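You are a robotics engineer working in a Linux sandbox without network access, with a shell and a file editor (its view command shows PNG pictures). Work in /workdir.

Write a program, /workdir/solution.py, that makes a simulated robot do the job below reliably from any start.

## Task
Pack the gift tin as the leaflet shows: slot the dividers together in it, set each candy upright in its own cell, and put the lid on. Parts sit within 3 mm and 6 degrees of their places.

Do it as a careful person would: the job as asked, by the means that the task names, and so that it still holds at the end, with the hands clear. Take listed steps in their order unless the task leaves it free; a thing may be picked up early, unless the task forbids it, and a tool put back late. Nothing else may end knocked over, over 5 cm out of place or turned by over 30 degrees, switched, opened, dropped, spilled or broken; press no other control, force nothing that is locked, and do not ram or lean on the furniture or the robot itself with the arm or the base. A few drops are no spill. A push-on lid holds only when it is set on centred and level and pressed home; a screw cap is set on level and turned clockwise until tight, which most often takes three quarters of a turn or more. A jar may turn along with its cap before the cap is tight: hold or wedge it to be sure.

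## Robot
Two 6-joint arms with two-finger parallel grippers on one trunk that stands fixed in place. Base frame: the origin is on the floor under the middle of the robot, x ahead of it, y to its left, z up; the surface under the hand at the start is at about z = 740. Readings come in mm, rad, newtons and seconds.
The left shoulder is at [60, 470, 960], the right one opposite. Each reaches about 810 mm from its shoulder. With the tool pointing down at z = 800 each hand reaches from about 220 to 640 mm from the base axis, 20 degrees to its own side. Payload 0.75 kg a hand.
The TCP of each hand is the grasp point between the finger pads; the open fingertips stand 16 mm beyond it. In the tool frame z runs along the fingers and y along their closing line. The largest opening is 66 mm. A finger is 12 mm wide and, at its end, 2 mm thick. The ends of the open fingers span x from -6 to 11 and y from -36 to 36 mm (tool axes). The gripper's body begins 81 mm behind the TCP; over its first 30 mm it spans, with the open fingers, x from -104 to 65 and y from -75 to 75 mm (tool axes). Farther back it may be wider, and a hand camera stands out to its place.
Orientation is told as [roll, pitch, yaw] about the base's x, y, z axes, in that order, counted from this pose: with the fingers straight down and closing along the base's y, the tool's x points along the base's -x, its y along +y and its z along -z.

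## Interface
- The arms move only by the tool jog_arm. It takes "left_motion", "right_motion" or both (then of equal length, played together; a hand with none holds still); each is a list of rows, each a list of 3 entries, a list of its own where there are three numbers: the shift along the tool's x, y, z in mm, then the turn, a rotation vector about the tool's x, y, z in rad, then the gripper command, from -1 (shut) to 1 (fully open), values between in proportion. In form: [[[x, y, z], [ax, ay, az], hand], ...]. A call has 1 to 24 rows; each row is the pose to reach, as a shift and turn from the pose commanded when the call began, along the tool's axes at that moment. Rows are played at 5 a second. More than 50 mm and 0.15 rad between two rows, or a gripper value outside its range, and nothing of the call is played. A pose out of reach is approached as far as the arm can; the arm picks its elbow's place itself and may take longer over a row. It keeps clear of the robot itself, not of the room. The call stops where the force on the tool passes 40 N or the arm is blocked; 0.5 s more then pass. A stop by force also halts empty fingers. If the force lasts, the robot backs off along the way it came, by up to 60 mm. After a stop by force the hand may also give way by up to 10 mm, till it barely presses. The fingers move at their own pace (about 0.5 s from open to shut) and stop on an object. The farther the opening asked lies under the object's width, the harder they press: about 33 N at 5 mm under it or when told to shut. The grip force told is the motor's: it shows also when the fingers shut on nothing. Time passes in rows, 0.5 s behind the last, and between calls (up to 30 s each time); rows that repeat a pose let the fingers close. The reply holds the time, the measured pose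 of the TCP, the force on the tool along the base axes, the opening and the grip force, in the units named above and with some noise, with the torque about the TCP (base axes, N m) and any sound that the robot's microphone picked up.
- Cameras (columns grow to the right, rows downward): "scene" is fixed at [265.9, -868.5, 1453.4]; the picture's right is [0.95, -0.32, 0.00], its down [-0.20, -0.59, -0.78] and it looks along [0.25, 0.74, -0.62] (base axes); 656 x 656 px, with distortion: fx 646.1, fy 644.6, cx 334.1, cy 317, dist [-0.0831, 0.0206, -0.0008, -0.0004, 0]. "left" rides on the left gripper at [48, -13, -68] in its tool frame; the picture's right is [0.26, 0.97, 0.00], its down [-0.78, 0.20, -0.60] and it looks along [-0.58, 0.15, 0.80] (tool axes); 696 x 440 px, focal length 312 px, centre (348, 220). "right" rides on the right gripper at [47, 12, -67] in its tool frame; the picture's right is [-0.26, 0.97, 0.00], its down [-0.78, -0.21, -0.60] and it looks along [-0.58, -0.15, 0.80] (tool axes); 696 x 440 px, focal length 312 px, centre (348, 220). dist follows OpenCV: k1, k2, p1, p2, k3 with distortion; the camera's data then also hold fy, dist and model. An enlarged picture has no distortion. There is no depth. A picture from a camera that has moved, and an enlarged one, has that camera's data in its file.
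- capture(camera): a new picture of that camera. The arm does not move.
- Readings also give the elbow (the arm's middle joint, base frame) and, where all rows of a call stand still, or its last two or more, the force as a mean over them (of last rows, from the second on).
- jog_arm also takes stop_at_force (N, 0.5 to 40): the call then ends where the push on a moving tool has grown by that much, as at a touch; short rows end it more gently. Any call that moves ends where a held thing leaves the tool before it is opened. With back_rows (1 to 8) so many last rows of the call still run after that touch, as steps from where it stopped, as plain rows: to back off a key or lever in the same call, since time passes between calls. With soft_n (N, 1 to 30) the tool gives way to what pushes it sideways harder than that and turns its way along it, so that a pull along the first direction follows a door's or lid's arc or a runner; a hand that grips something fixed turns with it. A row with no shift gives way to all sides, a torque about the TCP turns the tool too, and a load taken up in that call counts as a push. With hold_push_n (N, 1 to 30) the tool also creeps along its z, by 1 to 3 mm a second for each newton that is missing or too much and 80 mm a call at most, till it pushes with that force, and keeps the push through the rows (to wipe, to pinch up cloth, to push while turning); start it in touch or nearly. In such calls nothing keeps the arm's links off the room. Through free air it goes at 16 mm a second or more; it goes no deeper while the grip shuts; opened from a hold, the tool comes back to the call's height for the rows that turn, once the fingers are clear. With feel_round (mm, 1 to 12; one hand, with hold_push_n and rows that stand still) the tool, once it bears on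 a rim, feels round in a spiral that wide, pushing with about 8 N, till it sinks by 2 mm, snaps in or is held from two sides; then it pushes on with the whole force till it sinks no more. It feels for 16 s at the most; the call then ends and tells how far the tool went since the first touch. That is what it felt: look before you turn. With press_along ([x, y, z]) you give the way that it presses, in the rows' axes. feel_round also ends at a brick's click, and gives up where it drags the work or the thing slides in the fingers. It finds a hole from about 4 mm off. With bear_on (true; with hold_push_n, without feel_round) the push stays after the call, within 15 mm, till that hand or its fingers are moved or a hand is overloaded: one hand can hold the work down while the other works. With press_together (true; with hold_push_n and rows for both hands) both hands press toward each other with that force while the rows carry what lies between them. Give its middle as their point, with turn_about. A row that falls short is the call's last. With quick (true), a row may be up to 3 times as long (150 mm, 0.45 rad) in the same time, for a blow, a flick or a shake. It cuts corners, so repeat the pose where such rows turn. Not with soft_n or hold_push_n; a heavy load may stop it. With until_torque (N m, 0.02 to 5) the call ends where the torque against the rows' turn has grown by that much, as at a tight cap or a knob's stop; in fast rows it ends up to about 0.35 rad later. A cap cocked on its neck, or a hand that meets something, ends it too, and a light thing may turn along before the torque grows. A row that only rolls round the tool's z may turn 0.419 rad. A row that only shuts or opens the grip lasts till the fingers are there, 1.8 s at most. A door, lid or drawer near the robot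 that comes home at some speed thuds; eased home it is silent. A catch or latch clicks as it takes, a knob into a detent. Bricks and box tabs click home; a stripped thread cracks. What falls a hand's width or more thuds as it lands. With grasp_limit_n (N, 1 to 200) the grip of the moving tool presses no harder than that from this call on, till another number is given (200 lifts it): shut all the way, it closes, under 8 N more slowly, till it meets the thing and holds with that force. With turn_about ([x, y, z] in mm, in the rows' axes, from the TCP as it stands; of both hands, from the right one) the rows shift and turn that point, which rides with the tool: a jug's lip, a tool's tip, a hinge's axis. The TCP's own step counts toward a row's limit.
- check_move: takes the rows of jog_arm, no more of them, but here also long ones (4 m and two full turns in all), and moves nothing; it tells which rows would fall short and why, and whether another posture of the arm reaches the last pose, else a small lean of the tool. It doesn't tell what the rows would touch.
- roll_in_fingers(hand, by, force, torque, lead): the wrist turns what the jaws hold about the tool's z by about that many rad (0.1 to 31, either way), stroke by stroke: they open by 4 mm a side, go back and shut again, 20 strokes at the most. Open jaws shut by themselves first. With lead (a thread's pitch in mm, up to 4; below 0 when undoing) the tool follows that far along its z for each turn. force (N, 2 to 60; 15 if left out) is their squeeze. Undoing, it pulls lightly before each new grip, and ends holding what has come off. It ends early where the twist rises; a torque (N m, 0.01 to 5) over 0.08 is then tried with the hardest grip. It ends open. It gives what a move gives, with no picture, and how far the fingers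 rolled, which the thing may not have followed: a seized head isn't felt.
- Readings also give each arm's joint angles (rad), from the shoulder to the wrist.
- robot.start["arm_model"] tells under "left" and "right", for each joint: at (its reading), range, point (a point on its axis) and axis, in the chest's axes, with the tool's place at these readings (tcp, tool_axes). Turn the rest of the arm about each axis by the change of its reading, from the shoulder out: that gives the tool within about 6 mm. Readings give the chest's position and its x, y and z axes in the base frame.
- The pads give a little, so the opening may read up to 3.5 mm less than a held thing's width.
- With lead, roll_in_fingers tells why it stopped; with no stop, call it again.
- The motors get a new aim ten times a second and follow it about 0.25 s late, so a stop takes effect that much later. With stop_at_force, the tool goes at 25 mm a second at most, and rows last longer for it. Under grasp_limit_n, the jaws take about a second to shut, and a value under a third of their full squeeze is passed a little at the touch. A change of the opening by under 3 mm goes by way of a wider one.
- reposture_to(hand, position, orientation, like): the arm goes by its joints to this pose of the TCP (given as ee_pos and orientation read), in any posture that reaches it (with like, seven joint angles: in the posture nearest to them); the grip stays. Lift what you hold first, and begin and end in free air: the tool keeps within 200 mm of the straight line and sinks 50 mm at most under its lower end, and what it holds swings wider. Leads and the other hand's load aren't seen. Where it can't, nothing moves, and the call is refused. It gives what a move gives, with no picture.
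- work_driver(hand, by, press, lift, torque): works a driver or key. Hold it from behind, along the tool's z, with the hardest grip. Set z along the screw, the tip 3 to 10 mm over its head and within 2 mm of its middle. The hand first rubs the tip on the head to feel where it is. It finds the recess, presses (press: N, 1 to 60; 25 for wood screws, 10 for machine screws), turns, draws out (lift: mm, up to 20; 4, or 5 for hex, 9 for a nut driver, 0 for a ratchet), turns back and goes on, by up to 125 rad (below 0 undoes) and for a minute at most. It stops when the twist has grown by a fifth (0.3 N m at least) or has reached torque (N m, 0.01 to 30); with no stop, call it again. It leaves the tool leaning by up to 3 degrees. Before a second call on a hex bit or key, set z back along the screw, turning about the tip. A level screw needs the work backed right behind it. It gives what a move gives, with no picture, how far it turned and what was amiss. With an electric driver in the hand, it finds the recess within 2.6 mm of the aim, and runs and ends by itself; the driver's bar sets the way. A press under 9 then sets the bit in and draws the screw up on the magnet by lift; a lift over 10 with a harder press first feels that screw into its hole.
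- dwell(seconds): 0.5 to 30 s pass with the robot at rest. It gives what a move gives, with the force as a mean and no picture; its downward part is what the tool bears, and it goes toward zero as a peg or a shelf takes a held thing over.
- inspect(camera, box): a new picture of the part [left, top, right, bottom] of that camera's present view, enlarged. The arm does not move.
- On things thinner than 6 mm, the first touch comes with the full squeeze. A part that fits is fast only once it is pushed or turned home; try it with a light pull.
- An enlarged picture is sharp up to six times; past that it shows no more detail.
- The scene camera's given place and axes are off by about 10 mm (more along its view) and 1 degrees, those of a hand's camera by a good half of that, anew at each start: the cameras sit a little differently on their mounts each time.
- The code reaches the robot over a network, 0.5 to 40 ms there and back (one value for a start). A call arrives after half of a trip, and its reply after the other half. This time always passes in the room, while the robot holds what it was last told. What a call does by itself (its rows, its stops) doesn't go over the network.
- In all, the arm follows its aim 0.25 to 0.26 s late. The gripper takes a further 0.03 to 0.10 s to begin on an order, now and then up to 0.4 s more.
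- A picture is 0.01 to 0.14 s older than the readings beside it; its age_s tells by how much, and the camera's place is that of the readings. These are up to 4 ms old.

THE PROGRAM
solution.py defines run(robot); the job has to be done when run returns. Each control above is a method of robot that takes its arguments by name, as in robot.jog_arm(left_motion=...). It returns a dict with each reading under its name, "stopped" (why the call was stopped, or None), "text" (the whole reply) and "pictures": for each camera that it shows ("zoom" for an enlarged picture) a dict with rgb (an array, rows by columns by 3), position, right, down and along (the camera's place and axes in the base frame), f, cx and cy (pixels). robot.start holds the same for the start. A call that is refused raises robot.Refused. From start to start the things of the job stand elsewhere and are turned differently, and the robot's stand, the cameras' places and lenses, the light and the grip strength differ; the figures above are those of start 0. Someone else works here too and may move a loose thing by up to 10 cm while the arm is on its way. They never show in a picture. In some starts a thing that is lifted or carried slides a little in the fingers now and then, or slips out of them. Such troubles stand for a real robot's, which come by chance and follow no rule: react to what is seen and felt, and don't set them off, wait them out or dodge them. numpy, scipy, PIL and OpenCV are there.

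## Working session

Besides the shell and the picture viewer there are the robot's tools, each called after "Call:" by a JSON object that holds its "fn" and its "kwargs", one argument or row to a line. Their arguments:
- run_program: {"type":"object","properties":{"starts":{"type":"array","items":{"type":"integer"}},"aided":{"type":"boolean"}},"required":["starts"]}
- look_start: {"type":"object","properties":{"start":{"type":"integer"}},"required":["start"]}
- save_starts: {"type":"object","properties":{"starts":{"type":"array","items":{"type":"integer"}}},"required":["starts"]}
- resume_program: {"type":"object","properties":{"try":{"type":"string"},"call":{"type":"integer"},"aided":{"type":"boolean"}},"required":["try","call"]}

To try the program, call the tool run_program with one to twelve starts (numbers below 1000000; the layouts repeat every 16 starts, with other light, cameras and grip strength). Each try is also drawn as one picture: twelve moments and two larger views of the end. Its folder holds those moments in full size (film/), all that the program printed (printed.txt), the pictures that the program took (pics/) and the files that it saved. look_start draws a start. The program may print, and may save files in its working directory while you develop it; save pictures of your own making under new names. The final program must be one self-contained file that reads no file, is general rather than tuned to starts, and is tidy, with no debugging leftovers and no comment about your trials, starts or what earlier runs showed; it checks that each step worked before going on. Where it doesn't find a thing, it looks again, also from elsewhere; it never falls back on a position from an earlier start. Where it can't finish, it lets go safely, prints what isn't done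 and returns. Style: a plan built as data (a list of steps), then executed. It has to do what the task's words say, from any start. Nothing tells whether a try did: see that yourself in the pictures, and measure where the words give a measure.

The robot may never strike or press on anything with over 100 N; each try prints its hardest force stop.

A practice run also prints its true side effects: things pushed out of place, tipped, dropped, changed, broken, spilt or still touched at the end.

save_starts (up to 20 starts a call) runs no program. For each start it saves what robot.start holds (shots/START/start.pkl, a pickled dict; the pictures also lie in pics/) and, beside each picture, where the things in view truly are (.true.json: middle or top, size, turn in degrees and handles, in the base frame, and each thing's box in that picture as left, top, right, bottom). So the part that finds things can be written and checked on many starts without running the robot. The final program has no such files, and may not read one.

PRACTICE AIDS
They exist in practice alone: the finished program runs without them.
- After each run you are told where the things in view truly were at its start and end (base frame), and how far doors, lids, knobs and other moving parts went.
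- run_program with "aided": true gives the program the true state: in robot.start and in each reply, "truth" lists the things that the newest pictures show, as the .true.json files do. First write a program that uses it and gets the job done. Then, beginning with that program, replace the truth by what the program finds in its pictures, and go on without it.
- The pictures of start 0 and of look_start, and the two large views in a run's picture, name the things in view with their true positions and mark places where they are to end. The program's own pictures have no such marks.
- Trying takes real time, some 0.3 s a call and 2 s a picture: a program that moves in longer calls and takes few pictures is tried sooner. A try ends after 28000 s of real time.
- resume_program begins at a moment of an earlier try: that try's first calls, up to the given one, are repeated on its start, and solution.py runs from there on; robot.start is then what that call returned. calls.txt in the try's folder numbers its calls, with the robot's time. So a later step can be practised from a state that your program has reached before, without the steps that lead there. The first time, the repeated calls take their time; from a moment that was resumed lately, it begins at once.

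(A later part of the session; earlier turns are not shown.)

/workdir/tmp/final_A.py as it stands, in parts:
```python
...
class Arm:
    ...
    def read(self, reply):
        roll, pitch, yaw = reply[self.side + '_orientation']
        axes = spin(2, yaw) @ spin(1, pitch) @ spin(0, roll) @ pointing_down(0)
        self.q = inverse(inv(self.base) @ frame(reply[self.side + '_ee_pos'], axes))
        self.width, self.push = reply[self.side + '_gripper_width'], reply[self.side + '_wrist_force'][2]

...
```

```bash
cd /workdir && cat src/p7_job.py && cat src/p2_arm.py
```

```text
# ------------------------------------------------------------------------------ moving and seeing

# Rings of places from which an arm pictures the table: radius, bearings and height of the tool.
SCAN = ((250, (-15, 15, 45), 290), (400, (60, 40, 20, 0), 250), (520, (-8, 4, 16, 28, 40, 52), 190))
CLOSE = (200, 260)      # distances of the camera for a close look from above
BRINK = 300             # a candy or lid that slips at a smaller x may fall off the table


class Workcell:
    """Both arms and what they know of the things on the table."""

    def __init__(self, robot):
        self.robot = robot
        self.left, self.right = self.arms = [Arm(robot, side) for side in ('left', 'right')]
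        self.calibration = Calibration(self.arms)
        self.tin, self.rack = Part('tin', flat(0, 0, TABLE)), Part('rack', flat(0, 0, TABLE))
        self.parts = [self.tin, self.rack] + [Part(kind, flat(0, y, TABLE + RACK_FLOOR)) for kind, y in RACK_SLOTS]
        self.surveyed = False
        self.held = None        # the transfer under way, with its grip as last measured

    def other(self, arm):
        return self.right if arm is self.left else self.left

    def nearest_arms(self, pose):
        return sorted(self.arms, key=lambda arm: apart(arm.base, pose))

    def loose(self, *kinds):
        return [part for part in self.parts if part.kind in kinds and not part.packed]

    def contents(self):
        return [part for part in self.parts if part.packed]

    def carried_by(self, arm):
        return self.held.part if self.held and self.held.arm is arm else None

    def burden(self, arm):
        """Points on the part that an arm carries, in the tool frame."""
        return apply(inv(self.held.grip), self.held.part.hull()) if self.carried_by(arm) else np.zeros((0, 3))

    def stance(self, arm, bearing, radius, height):
        """Tool pose at a radius from the shoulder; bearings count towards the other arm."""
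        yaw = bearing * DEG * (1 if arm is self.right else -1)
        position = arm.base[:3, 3] + spin(2, yaw) @ (radius, 0, TABLE + height - arm.base[2, 3])
        return frame(position, pointing_down(yaw))

    def park(self, arm):
        home = self.stance(arm, -8, 280, 230)
        if apart(arm.tool, home) > 40:
            self.travel(arm, home)

    def travel(self, arm, goal):
        """Go up, over whatever is in between and down to a pose; a held part stays level."""
        load, points = self.carried_by(arm), np.vstack([hand_points(arm.opening), self.burden(arm)])
        start, end = arm.q, arm.joints(goal)
        count = math.ceil(max(norm(gap(goal, arm.tool)[:3]) / 15, abs(end - start).max() / 0.06, 1))
        poses = [arm.tool_at(start + (end - start) * k / count) for k in range(count + 1)]
        if load and not self.held.origin.toppled:
            poses = [upright(T, self.held.grip) for T in poses]
        others = [part for part in self.parts if part is not load and self.surveyed]
        floor = TABLE + (70 if not others or load and load.kind in DIVIDER_LENGTH else 50)
        for T in poses:
            body = apply(T, points)
            low = body[:, 2].min()
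            while floor < TABLE + 200 and clearance(body + (0, 0, max(0, floor - low)), others) < 12:
                floor = max(floor, low) + 3
        poses = [raised(T, max(0, floor - apply(T, points)[:, 2].min())) for T in poses]
        arm.through([poses[0], *poses[::2], poses[-1], poses[-1], goal])

    def viewpoints(self, arm, target, distances):
        """Tool poses from which the camera has a point in clear view."""
        poses, hand = [], hand_points(FULL_OPENING)
        for turn, lean, sway, distance in itertools.product(
                range(-150, 151, 30), (-25, -10, 10, 25), (-20, 0, 20), distances):
            axes = pointing_down(arm.bearing(target) + turn * DEG, lean * DEG, sway * DEG)
            T = frame(target - axes @ apply(arm.camera_mount(), np.array([0, -0.16, 1]) * distance), axes)
            body = apply(T, hand)
            if arm.slack(T) > 0.1 and body[:, 2].min() > TABLE + 70 and body[:, 0].max() < 690:
                poses.append(T)
        return poses

    def go_for_view(self, arm, poses, costs):
        if not poses:
            raise Trouble(f'the {arm.side} camera cannot get a good view')
        self.park(self.other(arm))
        self.travel(arm, poses[np.argmin(costs)])

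    def overview(self, arm, near, points):
        """Take a picture of all these points from a pose that is much like the given one."""
        load, heading = self.carried_by(arm), -unit(near[:3, 0] * (1, 1, 0))
        leans = [0] if load else range(-40, 21, 5)
        poses = [frame(near[:3, 3] - back * heading + (0, 0, up), near[:3, :3] @ spin(1, -lean * DEG))
                 for back in range(-60, 181, 15) for up in range(80, 181, 20) for lean in leans]
        poses = [T for T in poses if arm.slack(T) > 0.05 and clearance(apply(T, self.burden(arm)), []) > 20]
        framed, clear = arm.sees(poses, points)
        costs = np.array([norm(arm.joints(T) - arm.joints(near)) for T in poses])
        if load and load.kind not in DIVIDER_LENGTH:
            costs += [max(0, BRINK - T[0, 3]) / 25 for T in poses]
        self.go_for_view(arm, poses, costs - 8 * framed - 2 * np.minimum(clear, 0.6))
        return arm.look(points + 0.3 * (points - points.mean(0)))

    def top_view(self, arm, points, distances):
        """Take an enlarged picture of these points, from as straight above them as may be."""
        arm.opening, target = FULL_OPENING, points.mean(0)
        poses = self.viewpoints(arm, target, distances)
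        sights = np.array([(T @ arm.camera_mount())[:3, 3] - target for T in poses]).reshape(-1, 3)
        detours = np.array([norm(arm.joints(T) - arm.q) for T in poses])
        self.go_for_view(arm, poses, 0.3 * detours + norm(sights[:, :2], axis=1) / 40 + sights[:, 2] / 200
                         - 15 * arm.sees(poses, points)[1])
        return arm.look(target + 1.12 * (points - target))

    # the survey

    def measure_fingers(self, arm):
        for opening in (28.0, FULL_OPENING):
            arm.set_opening(opening)
            view = arm.look()
            seen = fit_fingers(view, arm.tool, arm.width)
            if seen.share > 0.7:
                self.calibration.add_fingers(arm, view, seen)

    def scan(self, offset=0):
        """Pictures of the whole table, each with the arm that took it; offset varies their places."""
        shots = []
        for arm in self.arms:
            self.park(self.other(arm))
            for radius, bearings, height in SCAN:
                for bearing in bearings:
                    self.travel(arm, self.stance(arm, bearing + offset, radius, height - 6 * abs(offset)))
                    shots.append((arm, arm.look()))
        return shots

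    def move_tin(self, pose):
        """Note a new pose of the tin; what is packed goes along."""
        pose = pose if (inv(self.tin.pose) @ pose)[0, 0] > 0 else pose @ HALF_TURN
        for part in self.contents():
            part.pose = pose @ inv(self.tin.pose) @ part.pose
        self.tin.pose = pose

    def fit_tin(self, view, guess, spread, reaches):
        """Fit the tin's outline, but for what its contents and the held part hide."""
        if self.held:
            self.held.part.pose = self.held.arm.tool @ inv(self.held.grip)
            view = view.without([self.held.part])
        contents = [Part(part.kind, guess @ inv(self.tin.pose) @ part.pose, part.place) for part in self.contents()]
        return fit([view], guess, functools.partial(tin_outline, inside=view.without(contents)), spread, reaches)

    def find_tin(self, view):
        """The tin in a picture that shows all of it, wherever it may have gone."""
        yaws = yaw_of(self.tin.pose) + np.arange(-44, 45, 4) * DEG
        guesses = [self.tin.pose, search([view], TIN_PATTERN, around(self.tin.pose, 130), yaws, 4)[0]]
        if not self.calibration.places:
            guesses.append(guesses[1] @ flat(0, 0, 0, 90 * DEG))
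        return best(self.fit_tin(view, guess, spread_of(15, 15, 4, 4), (24, 16, 10, 6, 4, 2, 1.5)) for guess in guesses)

    def calibrate(self, arm, count):
        """Learn an arm's errors from so many views of the tin, those that teach the most."""
        arm.opening, tried = FULL_OPENING, []
        while count and len(tried) < 6:
            poses = [T for T in self.viewpoints(arm, raised(self.tin.pose, 20)[:3, 3], (230, 310, 390))
                     if all(norm(gap(T, other)[:3]) > 50 for other in tried)]
            if not poses:
                return
            self.go_for_view(arm, poses, [-self.calibration.doubt(arm, T, self.tin.pose) for T in poses])
            rough = self.find_tin(arm.look()).pose
            view = arm.look(apply(rough, self.tin.hull() * 1.15))
            seen = self.fit_tin(view, rough, spread_of(15, 15, 4, 4), (6, 4, 2, 1.5))
            LOG('   calib', arm.side, seen.matched, seen.share)
            if seen.share > 0.72 and seen.matched > 100:
                self.move_tin(self.calibration.add_tin(arm, view, seen))
                count -= 1
            else:
                tried.append(arm.tool)

    def find_parts(self, shots):
        """Rebuild the list of loose things from pictures of the whole table."""
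        for arm, view in shots:
            view.pose = arm.camera_at(view.joints)
        views = [view for _, view in shots]
        beside_tin = [view.without([self.tin], whole=True) for view in views]
        dividers = self.loose(*DIVIDER_LENGTH)
        if dividers:
            find_rack(beside_tin, self.rack, dividers)
        self.parts = [self.tin, self.rack, *dividers, *self.contents()]
        for kind, pattern in SEARCHES.items():
            if all(part.kind != kind for part in self.parts):
                self.parts.append(Part(kind, search(beside_tin, *pattern)[0] @ FOOTING.get(kind, np.eye(4))))
        self.parts += find_candies(views, self.parts)
        self.surveyed = True

    def count(self, kind):
        return sum(part.kind == kind for part in self.parts)

    def missing(self):
        return [kind for kind, number in CANDIES.items() if self.count(kind) < number]

    def miscounted(self):
        return any(self.count(kind) != number for kind, number in CANDIES.items())

    def confirm(self, candy):
        """Look closely at a loose candy: correct its sort and pose, or strike it off."""
        self.parts.remove(candy)
        spot = standing(candy.middle, self.parts)
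        arms = [arm for arm in self.nearest_arms(spot) if self.viewpoints(arm, candy.middle[:3, 3], CLOSE)]
        if not arms:
            return
        view = self.top_view(arms[0], candy.surroundings(2.3), CLOSE)
        view = view.without(part for part in self.parts if part.kind in CANDIES and part.packed)
        kind, seen = identify(view, spot, 18)
        LOG('   confirm', candy.kind, spot[:2, 3], kind, seen.share, seen.pose[:2, 3])
        if seen.share > 0.6 and seen.matched > 28 and vacant(seen.pose, self.parts):
            self.parts.append(Part(kind, levelled(seen.pose)))
        elif self.missing():
            pose = fit_toppled(view, [resting(spot, heading, tilt) for heading in range(0, 360, 10)
                                      for tilt in RESTING_TILTS], 21)
            if pose is not None:
                self.parts.append(Part(self.missing()[0], pose))

    def seek_toppled(self, shots):
        """Look closely at round things for the candies that are missing."""
        spots = (standing(spot, self.parts) for spot in round_spots([view for _, view in shots], CANDY_AREA))
        for spot in itertools.islice((spot for spot in spots if vacant(spot, self.parts)), 25):
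            if not self.missing():
                return
            self.parts.append(Part(self.missing()[0], spot))
            self.confirm(self.parts[-1])

    def find_lid(self, lid):
        """Look from above for a lid that has been in the hand; strike it off if it does not show."""
        self.parts.remove(lid)
        for arm in self.nearest_arms(lid.pose):
            view = self.top_view(arm, apply(lid.pose, lid.hull() * (1.5, 1.5, 1)), (320, 380))
            seen = fit_fallen_lid(view, levelled(lid.pose), self.parts)
            FIT('fallen', seen, lid.pose)
            if seen.share > 0.65 and seen.matched > 120:
                lid.pose = seen.pose
                self.parts.append(lid)
                return True
        return False

    def take_stock(self, shots):
        """Find the loose things; while the candies don't add up, look closer and from elsewhere."""
        for offset in (6, -4, None):
            after_trouble = self.surveyed
            self.find_parts(shots)
            if after_trouble or self.miscounted():
                for candy in self.loose(*CANDIES):
                    self.confirm(candy)
                self.seek_toppled(shots)
            STOCK(self)
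            if not self.miscounted() or offset is None:
                return
            shots = shots + self.scan(offset)

    def survey(self):
        for arm in self.arms:
            arm.anchor()
            self.measure_fingers(arm)
        shots = self.scan()
        found = [search([view], TIN_PATTERN, WORK_AREA, np.arange(0, 180, 6) * DEG, 6) for _, view in shots]
        self.tin.pose = max(found, key=lambda entry: entry[1])[0]
        for arm in self.nearest_arms(self.tin.pose):
            self.calibrate(arm, 6)
            for view in (view for taker, view in shots if taker is arm):
                view.pose = arm.camera_at(view.joints)
                seen = self.fit_tin(view, self.tin.pose, spread_of(8, 8, 2, 2), (12, 8, 4, 2, 1.5))
                if seen.share > 0.8 and seen.matched > 100:
                    self.move_tin(self.calibration.add_tin(arm, view, seen))
        if not self.calibration.places:
            raise TinMissing('the tin is not in sight')
        self.take_stock(shots)

    # close looks

    def sight_tin(self, view, doubt):
        """Correct the tin's pose from a picture, given how far off it may be; tells whether it is seen."""
        seen = self.fit_tin(view, levelled(self.tin.pose, TABLE), doubt * spread_of(4, 2, 0.8, 1.5),
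                            (8 * doubt, 5 * doubt, 4, 3, 2, 1.5))
        FIT('tin', seen, levelled(self.tin.pose, TABLE))
        if seen.share > 0.6 and seen.matched > 20:
            self.move_tin(seen.pose)
        return seen.share > 0.6

    def behold_tin(self, arm, near):
        """Correct the tin's pose from a picture of all of it, taken in a posture like this one."""
        if not self.sight_tin(self.overview(arm, near, apply(self.tin.pose, self.tin.hull() * (0.9, 0.9, 1))), 2):
            raise TinMissing('the tin is not where it was')

    def sight(self, part, view):
        """Correct the pose of a part from a close picture; tells whether it is seen."""
        if part is self.tin:
            return self.sight_tin(view, 1.5)
< truncated lines 292-355 >
...nd abs(offset[5]) < turn * DEG


# -------------------------------------------------------------------------------------- arms

UPPER_ARM, ELBOW_OFFSET, FOREARM, HAND = 300.0, 60.0, 300.0, 200.5
FLANGE = np.array([[0, 0, 1.0], [0, 1, 0], [-1, 0, 0]])
JOINT_LOW = np.array([-2.9, -0.9, 0.42, -1.45, 0.1, -2.93])
JOINT_HIGH = np.array([2.9, 1.21, 2.75, 1.45, 2.1, 2.93])
FULL_OPENING = 66.0
TIP = 17.5      # how far the fingertips stand beyond the tool point
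BEAM = (200.0, 845.0)       # front and top of the beam that carries both arms

# Calibration: joint offsets, sag of shoulder and elbow, base shift, link lengths, camera mount.
CALIBRATION_SPREAD = np.r_[[2.5 * DEG] * 6, [0.5 * DEG] * 2, [4.0] * 3, [1.5] * 2,
                           [8.0] * 3, [0.7 * DEG] * 3]
POSE_STEPS = np.array([0.01] * 3 + [1e-4] * 3)

# Cross-sections of a finger: tool z, least and greatest x, inner and outer face from the pad.
FINGER = np.array([[TIP, -4.5, 5.7, 0, 2], [-10, -14.5, 11.5, 0, 14.2], [-35, -23.5, 17, 3, 22],
                   [-45, -30, 25, 4, 29], [-62, -30, 25, 4, 29]])


def finger_points(opening, sign, levels):
    x0, x1, y0, y1 = (np.interp(-levels, -FINGER[:, 0], FINGER[:, k]) for k in range(1, 5))
    return np.vstack([np.column_stack([x, sign * (opening / 2 + y), levels])
                      for x in (x0, (x0 + x1) / 2, x1) for y in (y0, y1)])


@functools.cache
def hand_points(opening):
    """Points on the fingers, the camera and the gripper's body, in the tool frame."""
    levels = np.r_[np.arange(TIP, -22, -2.5), -28, -35, -45, -62]
    return np.vstack([finger_points(opening, 1, levels), finger_points(opening, -1, levels),
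                      [(x, y, z) for x, z in ((40, -66), (58, -58), (72, -76)) for y in (-27, 0, 27)],
                      corners(np.linspace(-104, 65, 6), np.linspace(-75, 75, 5), (-81, -150))])


def forward(q, stretch=(0, 0)):
    """Tool pose relative to the shoulder."""
    R = spin(2, q[0]) @ spin(1, q[1])
    elbow = R @ (ELBOW_OFFSET, 0, UPPER_ARM + stretch[0])
    R = R @ spin(1, q[2] - math.pi / 2)
    wrist = elbow + R[:, 0] * (FOREARM + stretch[1])
    R = R @ spin(0, q[3]) @ spin(1, q[4]) @ spin(0, q[5]) @ FLANGE
    return frame(wrist + R[:, 2] * HAND, R)


def inverse(T, stretch=(0, 0)):
    """Joint angles, elbow up, for a tool pose relative to the shoulder; stretched if too far."""
    x, y, z = T[:3, 3] - HAND * T[:3, 2]
    upper, fore = math.hypot(ELBOW_OFFSET, UPPER_ARM + stretch[0]), FOREARM + stretch[1]
    crook = math.atan2(ELBOW_OFFSET, UPPER_ARM + stretch[0])
    span = min(max(math.sqrt(x * x + y * y + z * z), 50), upper + fore - 1e-6)
    waist = math.atan2(y, x)
    shoulder = (math.atan2(math.hypot(x, y), z) - crook
                - math.acos((upper ** 2 + span ** 2 - fore ** 2) / (2 * upper * span)))
    elbow = crook + math.pi - math.acos((upper ** 2 + fore ** 2 - span ** 2) / (2 * upper * fore))
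    M = (spin(2, waist) @ spin(1, shoulder + elbow - math.pi / 2)).T @ T[:3, :3] @ FLANGE.T
    return np.array([waist, shoulder, elbow, math.atan2(M[1, 0], -M[2, 0]),
                     math.acos(min(1.0, M[0, 0])), math.atan2(M[0, 1], M[0, 2])])


def deflection(q, calibration):
    """How far the joints truly stand from their readings."""
    elbow, wrist = math.sin(q[1] + 0.2), math.sin(q[1] + q[2])
    sag = calibration[6:8] * (elbow + 0.6 * wrist, wrist)
    return calibration[:6] + (0, sag[0], sag[1], 0, 0, 0)


def lag(q, sense):
    """How far the joints trail their command, by their weight and by friction in this sense."""
    reach = norm(apply(forward(q), (0, 0, -HAND))[:2]) / 100
    sag, friction = np.array([[0, -5.7 - 4 * reach, -5.5, 0, 0, 0], [2, 4 + 3 * reach, 4, 1.5, 1.5, 2]])
    return (sag + sense * friction) / 1000


class Arm:
    """One arm: its calibrated kinematics, its motions and its camera."""

    def __init__(self, robot, side):
        start = robot.start
        self.robot, self.side = robot, side
        shoulder = np.add(start['arm_model'][side]['point'][1], np.round(start['chest position']))
        self.base = frame(shoulder)
        self.calibration = np.zeros(len(CALIBRATION_SPREAD))
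        self.opening = FULL_OPENING
        self.sense, self.free_pushes = 1, []    # of the elbow, and force readings, on the way down
        self.snags = []     # tool poses at which a grip has failed
        self.read(start)
        self.command = forward(self.q)      # in the robot's own terms, relative to the shoulder
        self.mount = inv(self.base @ forward(self.q)) @ camera_pose(start['pictures'][side])

    def read(self, reply):
        roll, pitch, yaw = reply[self.side + '_orientation']
        axes = spin(2, yaw) @ spin(1, pitch) @ spin(0, roll) @ pointing_down(0)
        self.q = inverse(inv(self.base) @ frame(reply[self.side + '_ee_pos'], axes))
        self.width, self.push = reply[self.side + '_gripper_width'], reply[self.side + '_wrist_force'][2]

    # kinematics

    def tool_at(self, q, calibration=None):
        c = self.calibration if calibration is None else calibration
        return frame(c[8:11]) @ self.base @ forward(q + deflection(q, c), c[11:13])

    def camera_mount(self, calibration=None):
        return self.mount @ nudge((self.calibration if calibration is None else calibration)[13:])

    def camera_at(self, q, calibration=None):
        return self.tool_at(q, calibration) @ self.camera_mount(calibration)

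    @property
    def tool(self):
        return self.tool_at(self.q)

    def joints(self, T):
        """The readings at which the tool truly has this pose."""
        c = self.calibration
        q = true = inverse(frame(-c[8:11] - self.base[:3, 3]) @ T, c[11:13])
        for _ in range(2):
            q = true - deflection(q, c)
        return q

    def slack(self, T):
        """Distance of a pose from the joints' limits and the beam; below zero if out of reach."""
        q = self.joints(T)
        slack = min((q - JOINT_LOW).min(), (JOINT_HIGH - q).min())
        if slack > 0 and T[0, 3] < BEAM[0] + 200:
            x, _, z = apply(self.base @ forward(q), hand_points(FULL_OPENING)).T
            slack = min(slack, (outside(x - BEAM[0] + 50, z - BEAM[1] + 45).min() - 55) / 100)
        return slack

    def bearing(self, point):
        return math.atan2(point[1] - self.base[1, 3], point[0] - self.base[0, 3])

    # motions

    def play(self, commands, **options):
        """Send commanded poses as rows, at the present opening."""
        poses = [self.command]
        for T in commands:
            last, step = poses[-1], gap(T, poses[-1])
            count = math.ceil(max(norm(step[:3]) / 48, norm(step[3:]) / 0.145, 0.5))
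            poses += [blend(last, T, k / count) for k in range(1, count + 1)]
        grip = 2 * self.opening / FULL_OPENING - 1
        for k in range(0, len(poses) - 1, 24):
            steps = [twist(inv(poses[k]) @ T).tolist() for T in poses[k + 1:k + 25]]
            rows = [[step[:3], step[3:], grip] for step in steps]
            reply = self.robot.jog_arm(**{self.side + '_motion': rows}, **options)
            self.read(reply)
            if reply['stopped'] or 'out of reach' in reply['text']:
                self.command = forward(self.q)
                raise Trouble(f'the {self.side} arm stopped: {reply["stopped"] or "out of reach"}')
            self.command = poses[k + len(rows)]

    def anchor(self):
        """Replace the unknown command that holds the arm at the start by a known one."""
        position = (self.base @ forward(self.q))[:3, 3] + (0, 0, 15)
        self.read(self.robot.reposture_to(hand=self.side, position=position.tolist(), orientation=[0, 0, 0],
                                          like=list(self.robot.start[self.side + '_joint angles'])))
        self.command = inv(self.base) @ frame(position, pointing_down(0))

    def follow(self, path):
        """Go through joint positions, leading each joint by its lag."""
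        sense, commands = np.zeros(6), []
        for last, q in zip([self.q] + path, path):
            sense = np.where(abs(q - last) > 0.0005, np.sign(q - last), sense)
            commands.append(forward(q + lag(q, sense)))
        self.play(commands + commands[-1:])

    def through(self, poses, step=32.0):
        """Move the tool along straight lines from pose to pose, by at most step mm a row."""
        path = []
        for start, end in zip([self.tool] + poses, poses):
            way = gap(end, start)
            count = math.ceil(max(norm(way[:3]) / step, norm(way[3:]) / 0.13, 0.5))
            path += [self.joints(blend(start, end, k / count)) for k in range(1, count + 1)]
        self.follow([np.clip(q, JOINT_LOW, JOINT_HIGH) for q in path])

    def aim(self, T, tolerance):
        """Come down on a pose, each joint from the same side, till the axes are within tolerance."""
        target = T
        for _ in range(8):
            q = self.joints(target)
            above = self.joints(raised(target, 8)) + np.array([1, -1, 0, 1, 0, 1]) * 0.008
            self.follow([above, above, (above + q) / 2, q])
            error = gap(T, self.tool)
            SETTLE('aim', error)
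            if norm(error[3:] * (0.6, 0.6, 1)) < tolerance and norm(error[:3]) < 4:
                return
            target = frame(target[:3, 3] + 0.6 * error[:3], rotv(0.6 * error[3:]) @ target[:3, :3])

    def shift(self, way, rolls=(0, 0), **options):
        """Shift the command by a vector and roll it to these angles; other turns unsettle the arm."""
        step = forward(self.joints(frame(way) @ self.tool))[:3, 3] - forward(self.q)[:3, 3]
        self.play([frame(step) @ self.command @ flat(0, 0, 0, roll * DEG) for roll in rolls], **options)

    def arc(self, T):
        """How far the tool goes outwards for each mm that it sinks while the elbow keeps still."""
        wrist = apply(inv(self.base) @ T, (0, 0, -HAND))
        return wrist[2] / norm(wrist[:2])

    def poise(self, T, height, tolerance):
        """Stand over a pose, ready to glide down on it, a little to the side that glide corrects."""
        above = raised(T, height)
        self.sense, self.free_pushes = (1 if self.arc(above) > 0 else -1), []
        outward = spin(2, self.bearing(T[:3, 3]))[:, 0]
        self.aim(frame(self.sense * outward) @ above, tolerance)

    def glide(self, T, force=3.0, stage=6.0):
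        """Sink to a position in short stages, each of which makes up for the drift of the last.

        No stage turns the elbow back, for its friction would throw the tool off.  Tells whether
        the tool got there; if it meets something, it bears on it with about this force.
        """
        axes, shortfall = spin(2, self.bearing(T[:3, 3])), 0
        while shortfall < 2 * force:
            height, error = self.tool[2, 3], (T[:3, 3] - self.tool[:3, 3]) @ axes
            SETTLE('glide', gap(T, self.tool), self.push)
            if error[2] > -0.8:
                return True
            drop = 1.5 if shortfall > 0.5 or self.load > 1.5 else np.clip(-0.4 * error[2], 2, stage)
            out, across = np.clip(0.6 * error[:2] * (abs(error[:2]) > 0.25), -1.5, 1.5)
            arc = self.arc(self.tool)
            self.shift(axes @ (np.clip(out, *sorted((arc * drop, (arc - 0.25 * self.sense) * drop))), across, -drop))
            shortfall = max(0, shortfall + 0.7 * drop - (height - self.tool[2, 3]))
            if len(self.free_pushes) < 3:
                self.free_pushes.append(self.push)
            elif self.load > force:
                break
        SETTLE('touch', gap(T, self.tool), self.push)
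        return False

    def trim(self, T, tolerance=0.6, onward=True):
        """Bring the tool straight over a pose by the wrist, which sticks less than the shoulder.

        The shoulder is eased meanwhile; it is loaded again if the tool is to go onward.
        """
        axes = spin(2, self.bearing(T[:3, 3]))
        slack = np.array([0, 0.008, 0, 0, 0, 0])
        for k in range(7):
            error = gap(T, self.tool)
            SETTLE('trim', error)
            if k == 6 or (norm(error[:2]) < tolerance and abs(error[5]) < tolerance / 100):
                break
            if k == 0:
                self.play([forward(inverse(self.command) - slack)] * 2)
                error = gap(T, self.tool)
            out, across, _ = 0.8 * error[:3] @ axes
            wrist = apply(self.command, (0, 0, -HAND))
            swing = frame(wrist + across * axes[:, 1], rotv(-axes[:, 1] * out / HAND)) @ frame(-wrist)
            self.play([swing @ self.command @ flat(0, 0, 0, 0.8 * error[5] * self.tool[2, 2])] * 2)
        if k and onward:
            self.play([forward(inverse(self.command) + slack)] * 2)
            SETTLE('trimmed', gap(T, self.tool))

    @property
    def load(self):
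        """The force with which the sinking tool bears on something."""
        return self.push - np.median(self.free_pushes or [self.push])

    def rise(self, height):
        """Go straight up, taking up the joints' friction first."""
        self.through([raised(self.tool, 1.5), raised(self.tool, 4), raised(self.tool, height)], 10)

    def set_opening(self, opening, **options):
        self.opening = opening
        self.play([self.command] * 2, **options)

    # camera

    def view(self, picture, tool, width):
        """The view that a picture gives from a tool pose, with the fingers masked out."""
        view = View(picture, tool @ self.camera_mount(), self.q)
        for sign, k in itertools.product((1, -1), range(len(FINGER) - 1)):
            levels = np.linspace(FINGER[k, 0], FINGER[k + 1, 0], 5)
            view.hide(apply(tool, finger_points(width, sign, levels)), margin=1.5)
        return view

    def sees(self, poses, points):
        """For each tool pose, the shares of these points that are in the picture and in clear view."""
        view, shares = self.view(self.robot.start['pictures'][self.side], np.eye(4), self.opening or self.width), []
        for T in poses:
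            eye, pixels = (T @ view.pose)[:3, 3], view.pixels(apply(inv(T), points))
            sinking = (eye[2] - points[:, 2]) / np.maximum(points[:, 0] - eye[0], 1)
            inside = (abs(pixels - view.centre) < 0.89 * view.centre).all(1)
            inside &= (eye[0] > BEAM[0]) | (eye[2] - sinking * (BEAM[0] - eye[0]) > BEAM[1] + 10)
            shares.append((inside.mean(), (inside & view.shows(pixels[None])[0]).mean()))
        return np.reshape(shares, (-1, 2)).T

    def look(self, around=None):
        """Take a picture, enlarged round the given points if there are any."""
        if around is None:
            picture = self.robot.capture(camera=self.side)['pictures'][self.side]
        else:
            box = zoom_box(self.robot.start['pictures'][self.side], apply(inv(self.camera_at(self.q)), around))
            picture = self.robot.inspect(camera=self.side, box=box)['pictures']['zoom']
        return self.view(picture, self.tool, self.width)
```

```bash
cd /workdir && ls runs | awk -F_ '{print $1}' | uniq -c | tail -12; for d in runs/039_*; do echo $d; grep -E 'lid (trimmed|touch|wiggled|seen|pressed)|put lid|TRUE' $d/notes.txt | tail -12 | cut -c1-330 | grep -v 'TRUE lid' | tail -7; done 2>/dev/null | head -70
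```

```text
      6 028
      2 029
     12 030
      2 031
      2 032
     12 033
      6 034
     12 035
     12 037
     12 038
     12 039
     12 040
runs/039_start100
[675] TRUE choc[1 1](2.8 -4.5 z18 y-1 t0)
[710] TRUE choc[1 1](0.1 -1.3 z18 y1 t0)
[750] TRUE choc[-1 -1](0.8 0.2 z18 y2 t0) choc[1 1](0.1 -1.3 z18 y1 t0)
[794] TRUE divi[0 1](-0.4 -0.1 z18 y-1 t0)
[834] TRUE divi[0 1](-0.4 -0.1 z18 y-1 t0) divi[ 0 -1](0.4 0.1 z18 y-1 t0)
[874] TRUE foil[0 0](0.0 0.0 z18 y-41 t0)
[1321] TRUE shor[-1  0](0.3 0.0 z13 y90 t0) long[ 0 -1](0.1 -0.4 z13 y0 t0) shor[1 0](-0.3 -0.0 z13 y90 t0) long[0 1](-0.2 -0.6 z13 y0 t0) pral[1 0](1.5 -0.2 z18 y-1 t0) divi[0 1](-0.3 -0.2 z18 y0 t0) choc[-1 -1](1.0 2.2 z18 y3 t0) pral[ 1 -1](0.8 0.1 z18 y3 t0) foil[0 0](0.1 1.0 z18 y-40 t0) pral[-1  0](0.5 0.1 z18 y2 t0) choc[
runs/039_start101
[988]    lid seen [ 0.27 -0.64  0.01  0.    0.53  0.1 ] 8.7
[988] TRUE wind[0 0](-0.9 -1.1 z50 y0 t0)
[990]    lid pressed [-0.41 -1.19 -0.22 -0.23  0.82  0.2 ] 16.2
[990] TRUE wind[0 0](0.1 -1.0 z50 y0 t0)
[990]    put lid [-0.41 -1.19 -0.22 -0.23  0.82  0.2 ] 16.2
[995] TRUE wind[0 0](1.0 0.1 z50 y0 t0)
[999] TRUE shor[-1  0](0.3 -0.5 z13 y89 t0) long[ 0 -1](0.4 -0.3 z13 y0 t0) shor[1 0](0.7 -0.4 z13 y90 t0) long[0 1](0.6 -0.6 z13 y0 t0) pral[ 1 -1](1.2 -0.6 z18 y0 t0) divi[ 0 -1](0.8 -0.7 z18 y0 t0) choc[1 1](1.7 -1.1 z18 y0 t0) pral[1 0](0.5 -0.9 z18 y0 t0) foil[0 0](1.0 0.1 z18 y26 t0) pral[-1  1](0.8 -0.3 z18 y-2 t0) choc[-
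runs/039_start102
[1001]    lid seen [-0.11 -0.44  0.38  0.25  0.03 -0.2 ] 6.1
[1001] TRUE wind[0 0](-0.0 -1.0 z50 y0 t0)
[1006]    lid pressed [-1.39 -2.14 -0.11 -0.26  0.26 -0.22] 18.2
[1006] TRUE wind[0 0](1.0 -0.0 z50 y0 t0)
[1006]    put lid [-1.39 -2.14 -0.11 -0.26  0.26 -0.22] 18.2
[1011] TRUE wind[0 0](-0.0 -1.0 z50 y0 t0)
[1015] TRUE shor[-1  0](0.3 0.0 z13 y90 t0) long[ 0 -1](0.1 -0.4 z13 y0 t0) shor[1 0](-0.3 -0.0 z13 y90 t0) long[0 1](-0.1 0.4 z13 y0 t0) pral[1 0](-0.6 -0.0 z18 y0 t0) divi[ 0 -1](0.1 0.3 z18 y0 t0) choc[1 1](0.2 -1.4 z18 y-1 t0) pral[-1  1](0.5 0.7 z18 y-1 t0) foil[0 0](-0.0 0.0 z18 y92 t0) pral[ 1 -1](-1.5 0.3 z18 y0 t0) choc
runs/039_start103
[1137]    lid seen [ 0.23  0.21 -0.79  0.15  0.25  0.12] 7.2
[1137] TRUE wind[0 0](-1.0 -0.0 z50 y0 t0)
[1142]    lid pressed [ 1.06 -0.42 -0.94 -0.01  0.01  0.13] 17.1
[1142] TRUE wind[0 0](0.0 -1.0 z50 y0 t0)
[1142]    put lid [ 1.06 -0.42 -0.94 -0.01  0.01  0.13] 17.1
[1147] TRUE wind[0 0](-0.0 1.0 z50 y0 t0)
[1151] TRUE shor[-1  0](0.3 -0.0 z13 y91 t0) long[ 0 -1](0.9 -0.3 z13 y0 t0) shor[1 0](0.7 0.0 z13 y91 t0) long[0 1](0.1 0.4 z13 y0 t0) pral[-1  1](0.8 -1.3 z18 y3 t0) divi[0 1](0.1 -0.3 z18 y4 t0) choc[1 1](-0.4 -2.3 z18 y2 t0) pral[1 0](2.4 0.1 z18 y4 t0) foil[0 0](-1.0 -0.0 z18 y105 t0) pral[-1  0](2.7 -3.0 z18 y0 t0) choc[-1
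runs/039_start104
[986]    lid seen [ 0.03  0.86  0.33 -0.51 -0.04 -0.12] 11.3
[986] TRUE wind[0 0](-0.1 1.0 z50 y0 t0)
[988]    lid pressed [ 0.24  1.27  0.24 -0.36 -0.1  -0.13] 15.1
[988] TRUE wind[0 0](-0.1 1.0 z50 y0 t0)
[988]    put lid [ 0.24  1.27  0.24 -0.36 -0.1  -0.13] 15.1
[993] TRUE wind[0 0](1.0 0.1 z50 y0 t0)
[997] TRUE shor[-1  0](0.3 -0.5 z13 y90 t4) long[ 0 -1](-0.6 -0.4 z13 y0 t0) shor[1 0](-0.3 -0.5 z13 y91 t1) long[0 1](-0.4 -0.6 z13 y0 t0) pral[ 1 -1](1.2 -0.6 z18 y0 t0) divi[0 1](0.3 -1.2 z18 y0 t0) choc[1 1](-0.4 -0.2 z18 y1 t0) pral[-1  1](0.9 -2.3 z18 y1 t0) foil[0 0](1.1 -0.9 z18 y-7 t0) pral[1 0](1.4 0.1 z18 y0 t0) choc[
runs/039_start105
[995]    lid seen [-1.55  0.66  0.33 -0.01 -0.02  0.36] 9.5
[995] TRUE wind[0 0](-0.2 1.0 z50 y0 t0)
[997]    lid pressed [-1.86  0.89  0.15  0.06  0.12  0.34] 15.9
[997] TRUE wind[0 0](0.0 0.0 z50 y0 t0)
[997]    put lid [-1.86  0.89  0.15  0.06  0.12  0.34] 15.9
[1002] TRUE wind[0 0](1.0 0.2 z50 y0 t0)
[1006] TRUE shor[-1  0](-0.5 -0.2 z13 y90 t0) long[ 0 -1](0.5 -0.0 z13 y0 t0) shor[1 0](-0.5 -0.0 z13 y90 t1) long[0 1](-0.5 0.0 z13 y0 t0) pral[-1  0](-0.0 -0.2 z18 y-1 t0) divi[ 0 -1](-0.0 -0.3 z18 y0 t0) choc[1 1](0.1 0.5 z18 y1 t0) pral[-1  1](0.5 -1.9 z18 y1 t0) foil[0 0](0.2 -1.0 z18 y72 t0) pral[ 1 -1](1.7 1.4 z18 y-1 t0)
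runs/039_start106
[931]    lid seen [-1.49  0.64 -1.94  0.43  0.83 -0.51] 10.2
[931] TRUE wind[0 0](-1.0 1.0 z50 y0 t0)
[934]    lid pressed [-1.83  1.11 -2.06  0.52  0.91 -0.46] 15.9
[934] TRUE wind[0 0](-1.0 1.0 z50 y0 t0)
[934]    put lid [-1.83  1.11 -2.06  0.52  0.91 -0.46] 15.9
[939] TRUE wind[0 0](-1.0 1.0 z50 y0 t0)
[943] TRUE shor[-1  0](0.3 0.0 z13 y90 t0) long[ 0 -1](0.1 0.6 z13 y0 t0) shor[1 0](0.7 -0.0 z13 y90 t0) long[0 1](-0.1 0.4 z13 y0 t0) pral[-1  0](0.6 0.0 z18 y0 t0) divi[ 0 -1](0.1 0.3 z18 y0 t0) choc[-1 -1](-0.2 1.4 z18 y1 t0) pral[ 1 -1](-0.5 0.3 z18 y0 t0) foil[0 0](0.0 -0.0 z18 y40 t0) pral[1 0](-0.6 -0.0 z18 y1 t0) choc[1 
runs/039_start107
[1130]    lid seen [ 0.66  0.35 -1.51  0.16  0.01 -0.01] 6.5
[1130] TRUE wind[0 0](-1.0 -1.0 z50 y0 t0)
[1135]    lid pressed [ 1.18 -0.34 -1.71 -0.08 -0.2  -0.01] 17.7
[1135] TRUE wind[0 0](-0.0 -1.0 z50 y0 t0)
[1135]    put lid [ 1.18 -0.34 -1.71 -0.08 -0.2  -0.01] 17.7
[1140] TRUE wind[0 0](-1.0 1.0 z50 y0 t0)
[1144] TRUE shor[-1  0](-0.6 1.0 z13 y90 t5) long[ 0 -1](-0.9 0.7 z13 y0 t0) shor[1 0](-0.3 1.0 z13 y91 t0) long[0 1](-1.1 0.4 z13 y0 t0) pral[ 1 -1](0.5 0.2 z18 y0 t0) divi[0 1](-0.1 -0.3 z18 y0 t0) choc[-1 -1](-0.2 1.4 z18 y-2 t0) pral[1 0](0.4 0.9 z18 y-1 t0) foil[0 0](-1.0 1.0 z18 y43 t0) pral[-1  1](1.5 0.7 z18 y-1 t0) choc
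runs/039_start108
[790] TRUE choc[1 1](1.9 -3.4 z18 y-2 t0)
[830] TRUE choc[1 1](-1.9 -1.1 z18 y0 t0)
[870] TRUE choc[1 1](-1.9 -1.1 z18 y0 t0) choc[-1 -1](-0.1 1.3 z18 y1 t0)
[913] TRUE divi[0 1](-1.4 -1.0 z18 y2 t0)
[954] TRUE divi[0 1](-1.4 -1.0 z18 y2 t0) divi[ 0 -1](0.4 0.1 z18 y0 t0)
```

```bash
cd /workdir && sed -n 286,357p src/p7_job.py; cat tmp/ts.py
```

```text
            raise TinMissing('the tin is not where it was')

    def sight(self, part, view):
        """Correct the pose of a part from a close picture; tells whether it is seen."""
        if part is self.tin:
            return self.sight_tin(view, 1.5)
        if part.toppled:
            pose = fit_toppled(view, [part.pose], 15)
            part.pose = part.pose if pose is None else pose
            return pose is not None
        if part.kind in CANDIES and part.packed:
            seen = fit_candy([view], part.pose, part.kind, 12, 30)
        elif part.kind in CANDIES:
            seen = fit_candy([view], standing(part.pose, self.parts), part.kind, 21, 45)
        elif part.kind in DIVIDER_LENGTH and part.packed:
            seen = fit_divider([view], self.tin.pose @ part.place, part.kind, 8, 0.3)
        elif part.kind in DIVIDER_LENGTH:
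            seen = fit_loose_divider(view, part.pose, part.kind)
        else:
            seen = fit_lid(view, part.pose, 30, 3 if part.packed or tilt_of(part.pose) > 2 * DEG else 1)
        FIT(part.kind, seen, part.pose)
        if seen.share < 0.55 or seen.matched < 25:
            return False
        part.pose = seen.pose if part.packed or tilt_of(seen.pose) > 2 * DEG else levelled(seen.pose)
        return True

    def sight_held(self):
        """Correct the grip from a picture of the part in the hand."""
        arm, part = self.held.arm, self.held.part
        part.pose = arm.tool @ inv(self.held.grip)
        if part.kind in CANDIES:
            view = arm.look(apply(part.pose, part.hull() * 1.3)).unmasked()
            seen = fit_candy([view], part.pose, part.kind, 6, 15)
        else:
            view = arm.look()
            slips = [arm.tool @ frame(rotation=spin(1, swing)) @ inv(self.held.grip) @ flat(0, 0, -drop, yaw)
                     for drop, swing, yaw in corners((0, 4, 8), (0, -7, 7), (0, -6, 6, -12, 12)) * (1, DEG, DEG)]
            seen = best(fit([view], guess, lid_outline, spread_of(2, 3, 3, 3), (12, 8, 5, 3, 2, 1)) for guess in slips)
        FIT('held', seen, part.pose)
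        if seen.share > 0.5:
            part.pose = seen.pose
            self.held.grip = inv(part.pose) @ arm.tool

    def audit(self, arm, parts):
        """Measure packed parts against the tin, from above; those that no view shows are struck off."""
        for taker, distances in ((arm, (270, 320)), (self.other(arm), (270, 320)), (arm, (220,))):
            view = self.top_view(taker, apply(self.tin.pose, TIN_TOP), distances)
            if not self.sight_tin(view, 2):
                raise TinMissing('the tin is not where it was')
            parts = [part for part in parts
                     if not self.sight(part, taker.look(part.surroundings()) if part.kind in CANDIES else view)]
            if not parts:
                return
        self.parts = [part for part in self.parts if part not in parts]
        raise Trouble(f'the {parts[0].kind} is not in its place in the tin')

    def offset(self, part, place):
        """Shift and turn of a part from a place in the tin, in the axes of that place."""
        T = inv(self.tin.pose @ place) @ part.pose
        return twist(T if T[0, 0] > 0 else T @ HALF_TURN)

    def sits(self, part):
        """Whether a packed part is at its place; in its first tries, with a margin for errors of measuring."""
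        offset = self.offset(part, part.place)
        LOG('   sits', part.kind, offset * (1, 1, 1, 57, 57, 57))
        if part.kind == 'lid':
            return norm(offset[:2]) < 10 and offset[2] < 4.5 and norm(offset[3:5]) < 2.2 * DEG
        shift, turn = (2.2, 4) if part.tries < 4 and part.kind in CANDIES else (2.9, 5.5)
        turn = {'long divider': 1.5, 'short divider': 3, 'truffle': 360}.get(part.kind, turn)
        return norm(offset[:2]) < shift and abs(offset[5]) < turn * DEG


import sys,glob,json; sys.path.insert(0,'/workdir')
import importlib.util, numpy as np
from PIL import Image
sp=importlib.util.spec_from_file_location('A','/workdir/tmp/final_A.py'); S=importlib.util.module_from_spec(sp); sys.modules['A']=S; sp.loader.exec_module(S)
np.set_printoptions(precision=1,suppress=True,linewidth=190); inv=np.linalg.inv
run,x,y,yaw=sys.argv[1],*map(float,sys.argv[2:5]); first=int(sys.argv[5]) if len(sys.argv)>5 else 0
cells=[(s[1],s[2],s[3]) for s in S.CANDY_STEPS]
for f in sorted(glob.glob(f'/workdir/runs/{run}/pics/*zoom.png')):
    if int(f.split('/')[-1][:3])<first: continue
    pic=json.load(open(f[:-3]+'json')); pic['rgb']=np.array(Image.open(f).convert('RGB')); v=S.View(pic,S.camera_pose(pic),None)
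    g=S.flat(x,y,740,yaw*S.DEG)
    if S.apart(v.pose,g)>170 or v.pose[2,3]<950 or v.f>1000: continue
    r=S.search([v],S.TIN_PATTERN,S.around(g,50),np.arange(yaw-10,yaw+11,2)*S.DEG,3)[0]
    t=S.fit([v],r,S.tin_outline,S.spread_of(15,15,4,4),(24,16,10,6,4,2,1.5))
    if t.share<.6 or t.matched<200: continue
    out=[]
    for k,i,j in cells:
        p=t.pose@S.flat(i*S.CELL[0],j*S.CELL[1],3); c=S.fit_candy([v],p,k,4.5,15); e=(inv(p)@c.pose)[:2,3]
        out.append('%4.1f,%4.1f'%tuple(e) if c.matched>42 else '    -    ')
    print(f.split('/')[-1][:3],t.matched,' | '.join(out),flush=True)
```

```bash
cd /workdir && cat > tmp/drift.py <<'E'
import glob,re,sys,numpy as np
np.set_printoptions(precision=1,suppress=True,linewidth=200)
for pat in sys.argv[1:]:
  for d in sorted(glob.glob('/workdir/runs/'+pat+'_*')):
    try: L=open(d+'/notes.txt').read().split('\n')
    except: continue
    T=[l.replace('[',' ').replace(']',' ') for l in L if ' TRUE' in l]
    P=lambda l:{(m[0],int(m[1]),int(m[2])):np.array([float(m[3]),float(m[4])]) for m in re.findall(r'(\w+) +(-?\d) +(-?\d) \((\S+) (\S+) z(\S+) y(\S+) t(\S+)\)',l) if m[0] in('pral','choc','divi','foil')}
    if not T or 'wind' not in T[-1]: continue
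    end=P(T[-1]); before={}
    for l in T[:-1]: before.update(P(l))
    ks=[k for k in end if k in before]
    if not ks: continue
    D=np.array([end[k]-before[k] for k in ks]); 
    late=[k for k in ks if k[0] in('divi','foil')]
    Dl=np.array([end[k]-before[k] for k in late])
    print(d.split('/')[-1],len(ks),'mean',D.mean(0),'late',Dl.mean(0),'max',round(np.linalg.norm(D,axis=1).max(),1),'end worst',round(max(np.linalg.norm(v) for v in end.values()),1),'lid n',sum('transfer' in l and ' lid ' in l for l in L),'wig',sum('lid wiggled' in l for l in L))
E
python tmp/drift.py 033 034 035 037 038 039
```

```text
033_start33 9 mean [ 0.2 -0. ] late [0.3 0. ] max 1.0 end worst 1.9 lid n 1 wig 0
033_start37 9 mean [-0.1 -0.2] late [0. 0.] max 1.4 end worst 2.0 lid n 1 wig 0
033_start39 9 mean [0.1 0.2] late [0.3 0.3] max 1.0 end worst 2.7 lid n 1 wig 0
033_start40 9 mean [-0.6 -0.1] late [-1.  0.] max 2.0 end worst 2.2 lid n 1 wig 0
033_start42 9 mean [-0.5 -0.7] late [-0.7 -0.3] max 2.2 end worst 2.4 lid n 1 wig 0
033_start43 9 mean [ 0.3 -0. ] late [0. 0.] max 2.1 end worst 2.6 lid n 1 wig 0
033_start44 9 mean [0.4 0.8] late [0.4 1. ] max 2.2 end worst 2.4 lid n 1 wig 3
033_start45 9 mean [ 0.3 -0.4] late [ 0.5 -0.6] max 1.4 end worst 2.0 lid n 1 wig 0
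033_start47 9 mean [0.3 0. ] late [0. 0.] max 1.0 end worst 2.4 lid n 1 wig 0
035_start66 9 mean [ 0.3 -0.4] late [-0.3  0. ] max 1.4 end worst 1.7 lid n 1 wig 0
035_start71 9 mean [ 0.3 -0.1] late [-0.3  0. ] max 1.9 end worst 2.4 lid n 1 wig 0
035_start72 9 mean [ 0.7 -0.1] late [ 0.7 -0.3] max 1.0 end worst 2.8 lid n 1 wig 0
035_start74 9 mean [0.7 0.5] late [1.  0.3] max 1.4 end worst 2.5 lid n 1 wig 0
037_start64 9 mean [-0.  -0.2] late [-0.  -0.3] max 1.3 end worst 1.4 lid n 1 wig 0
037_start67 9 mean [ 0.3 -0.1] late [ 1.2 -0.7] max 2.0 end worst 2.1 lid n 1 wig 0
037_start76 9 mean [-0.1  0.1] late [-0.3  0. ] max 1.4 end worst 2.0 lid n 1 wig 0
037_start77 9 mean [-0.1 -0.8] late [-0.1 -0.7] max 1.3 end worst 1.9 lid n 1 wig 0
037_start78 9 mean [-0.6 -0.2] late [0. 0.] max 2.2 end worst 2.1 lid n 1 wig 0
037_start79 9 mean [-0.7 -0.3] late [-0.3 -0.3] max 1.4 end worst 2.0 lid n 1 wig 0
037_start81 9 mean [0.4 0.7] late [0.1 0.7] max 1.5 end worst 1.6 lid n 1 wig 0
037_start82 9 mean [ 0.7 -0.2] late [ 0.6 -0.4] max 1.9 end worst 2.6 lid n 1 wig 0
037_start85 9 mean [0.1 0. ] late [-0.3 -0. ] max 1.4 end worst 1.4 lid n 1 wig 0
037_start88 9 mean [ 0.8 -0.1] late [ 1.  -0.3] max 1.5 end worst 1.4 lid n 1 wig 0
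038_start86 9 mean [ 0.4 -0.8] late [ 0.6 -0. ] max 4.1 end worst 2.6 lid n 1 wig 0
038_start90 9 mean [-0.5 -0.3] late [-0.4 -0.3] max 1.4 end worst 2.0 lid n 1 wig 1
038_start91 9 mean [ 0.2 -0.9] late [ 0.3 -0.7] max 1.4 end worst 1.8 lid n 1 wig 0
038_start92 9 mean [ 1.  -0.5] late [ 1.  -0.4] max 2.0 end worst 2.7 lid n 1 wig 0
038_start93 9 mean [ 0.2 -0.3] late [-0.1  0.3] max 1.0 end worst 1.9 lid n 1 wig 0
038_start94 9 mean [ 0.2 -0.2] late [0. 0.] max 1.5 end worst 1.8 lid n 6 wig 3
038_start95 9 mean [0.4 0.1] late [0. 0.] max 1.4 end worst 2.5 lid n 1 wig 0
038_start96 9 mean [ 0.3 -0.5] late [ 0.6 -0.7] max 1.4 end worst 1.5 lid n 1 wig 0
038_start99 9 mean [-0.3 -0.3] late [-1.  -0.8] max 1.5 end worst 1.8 lid n 1 wig 0
039_start101 9 mean [ 0.4 -0.5] late [ 0.  -0.7] max 1.4 end worst 2.0 lid n 3 wig 0
039_start102 9 mean [-0.4  0.1] late [-0.3  0. ] max 1.0 end worst 2.1 lid n 3 wig 0
039_start103 9 mean [ 0.9 -0.8] late [ 1.4 -1.6] max 2.9 end worst 4.0 lid n 3 wig 0
039_start104 9 mean [ 0.3 -0.3] late [0.3 0. ] max 1.5 end worst 2.5 lid n 3 wig 0
039_start105 9 mean [ 0.3 -0.4] late [-0.2 -0.4] max 2.3 end worst 2.2 lid n 3 wig 1
039_start106 9 mean [0.1 0.6] late [0.  0.7] max 1.5 end worst 1.4 lid n 3 wig 0
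039_start107 9 mean [0.2 1.1] late [-0.3  0.7] max 2.8 end worst 1.7 lid n 3 wig 0
039_start111 9 mean [-0.3 -0.1] late [-0.3  0. ] max 1.0 end worst 2.0 lid n 3 wig 0
039_start94 9 mean [ 0.  -0.4] late [-0.3 -0.3] max 1.4 end worst 1.9 lid n 3 wig 0
```

```bash
cd /workdir && python tmp/ends.py tmp/e040.txt; ls runs/040_start2001/pics | tail -44 | grep png; ls runs/040_start2001/film
```

```text
2000 cells ok | vs tin: 1.4 mm (T (0, 0)) 2.0 deg | vs mean of tin, lid, dividers: 1.7 mm (P (1, -1)) 2.0 deg
2001 cells ok | vs tin: 3.3 mm (P (-1, 1)) 4.0 deg | vs mean of tin, lid, dividers: 3.2 mm (P (1, 0)) 3.8 deg
2002 cells ok | vs tin: 1.9 mm (P (-1, 0)) 2.0 deg | vs mean of tin, lid, dividers: 1.9 mm (P (-1, 0)) 2.0 deg
2003 cells ok | vs tin: 1.8 mm (P (-1, 1)) 2.0 deg | vs mean of tin, lid, dividers: 1.8 mm (P (-1, 1)) 2.0 deg
2004 cells ok | vs tin: 1.8 mm (D (0, 1)) 3.0 deg | vs mean of tin, lid, dividers: 1.8 mm (D (0, 1)) 3.0 deg
2005 cells ok | vs tin: 1.9 mm (P (1, -1)) 1.0 deg | vs mean of tin, lid, dividers: 1.5 mm (C (1, 1)) 1.2 deg
2006 cells ok | vs tin: 1.8 mm (C (1, 1)) 5.0 deg | vs mean of tin, lid, dividers: 2.3 mm (P (-1, 0)) 5.0 deg
2007 cells ok | vs tin: 1.9 mm (P (1, -1)) 4.0 deg | vs mean of tin, lid, dividers: 1.6 mm (P (-1, 1)) 4.0 deg
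2012 cells ok | vs tin: 2.2 mm (T (0, 0)) 2.0 deg | vs mean of tin, lid, dividers: 2.2 mm (P (1, -1)) 2.0 deg
2013 cells ok | vs tin: 2.3 mm (P (1, 0)) 2.0 deg | vs mean of tin, lid, dividers: 2.0 mm (P (1, 0)) 2.0 deg
2014 cells ok | vs tin: 2.0 mm (T (0, 0)) 0.0 deg | vs mean of tin, lid, dividers: 1.7 mm (T (0, 0)) 0.0 deg
2015 cells ok | vs tin: 1.5 mm (P (1, -1)) 1.0 deg | vs mean of tin, lid, dividers: 1.8 mm (P (1, -1)) 1.2 deg
837_right.png
852_zoom.png
854_zoom.png
855_right.png
879_zoom.png
880_zoom.png
882_right.png
895_zoom.png
897_zoom.png
898_right.png
922_zoom.png
923_zoom.png
926_right.png
938_zoom.png
960_zoom.png
961_zoom.png
963_right.png
974_zoom.png
995_zoom.png
996_zoom.png
998_zoom.png
999_zoom.png
00_0s.png
01_47s.png
02_82s.png
03_145s.png
04_221s.png
05_350s.png
06_480s.png
07_698s.png
08_820s.png
09_1010s.png
10_1180s.png
11_1449s.png
```

```bash
cd /workdir && ls runs/040_start2001/pics | grep png | sort -n | tail -22 | tr '\n' ' '; grep -nE 'capture|inspect' runs/040_start2001/calls.txt | tail -22 | awk '{print $1,$2,$4}' | tr '\n' ';'
```

```text
1007_zoom.png 1011_right.png 1022_zoom.png 1045_zoom.png 1046_zoom.png 1048_zoom.png 1049_zoom.png 1050_zoom.png 1051_zoom.png 1052_zoom.png 1053_zoom.png 1054_zoom.png 1055_zoom.png 1056_zoom.png 1057_zoom.png 1062_zoom.png 1064_zoom.png 1077_left.png 1080_left.png 1081_left.png 1107_left.png 1115_zoom.png 947:947 1304.5 inspect;950:950 1312.9 capture;961:961 1324.9 inspect;984:984 1353.3 inspect;985:985 1353.3 inspect;987:987 1355.1 inspect;988:988 1355.2 inspect;989:989 1355.2 inspect;990:990 1355.3 inspect;991:991 1355.3 inspect;992:992 1355.4 inspect;993:993 1355.4 inspect;994:994 1355.5 inspect;995:995 1355.5 inspect;996:996 1355.5 inspect;1001:1001 1371.1 inspect;1003:1003 1376.4 inspect;1015:1015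 1390.5 capture;1018:1018 1398.6 capture;1019:1019 1400.8 capture;1045:1045 1425.5 capture;1053:1053 1437.6 inspect;
```

```bash
cd /workdir && python - <<'E'
from PIL import Image
d='runs/040_start2001/pics/'
fs=['1046_zoom','1062_zoom','1080_left','1081_left','1107_left','1115_zoom']
W=Image.new('RGB',(696*2,440*3))
for i,f in enumerate(fs):
    im=Image.open(d+f+'.png').convert('RGB'); print(f,im.size); im.thumbnail((696,440)); W.paste(im,(696*(i%2),440*(i//2)))
W.save('tmp/v.png')
E
```

```text
1046_zoom (696, 440)
1062_zoom (696, 440)
1080_left (696, 440)
1081_left (696, 440)
1107_left (696, 440)
1115_zoom (696, 440)
```

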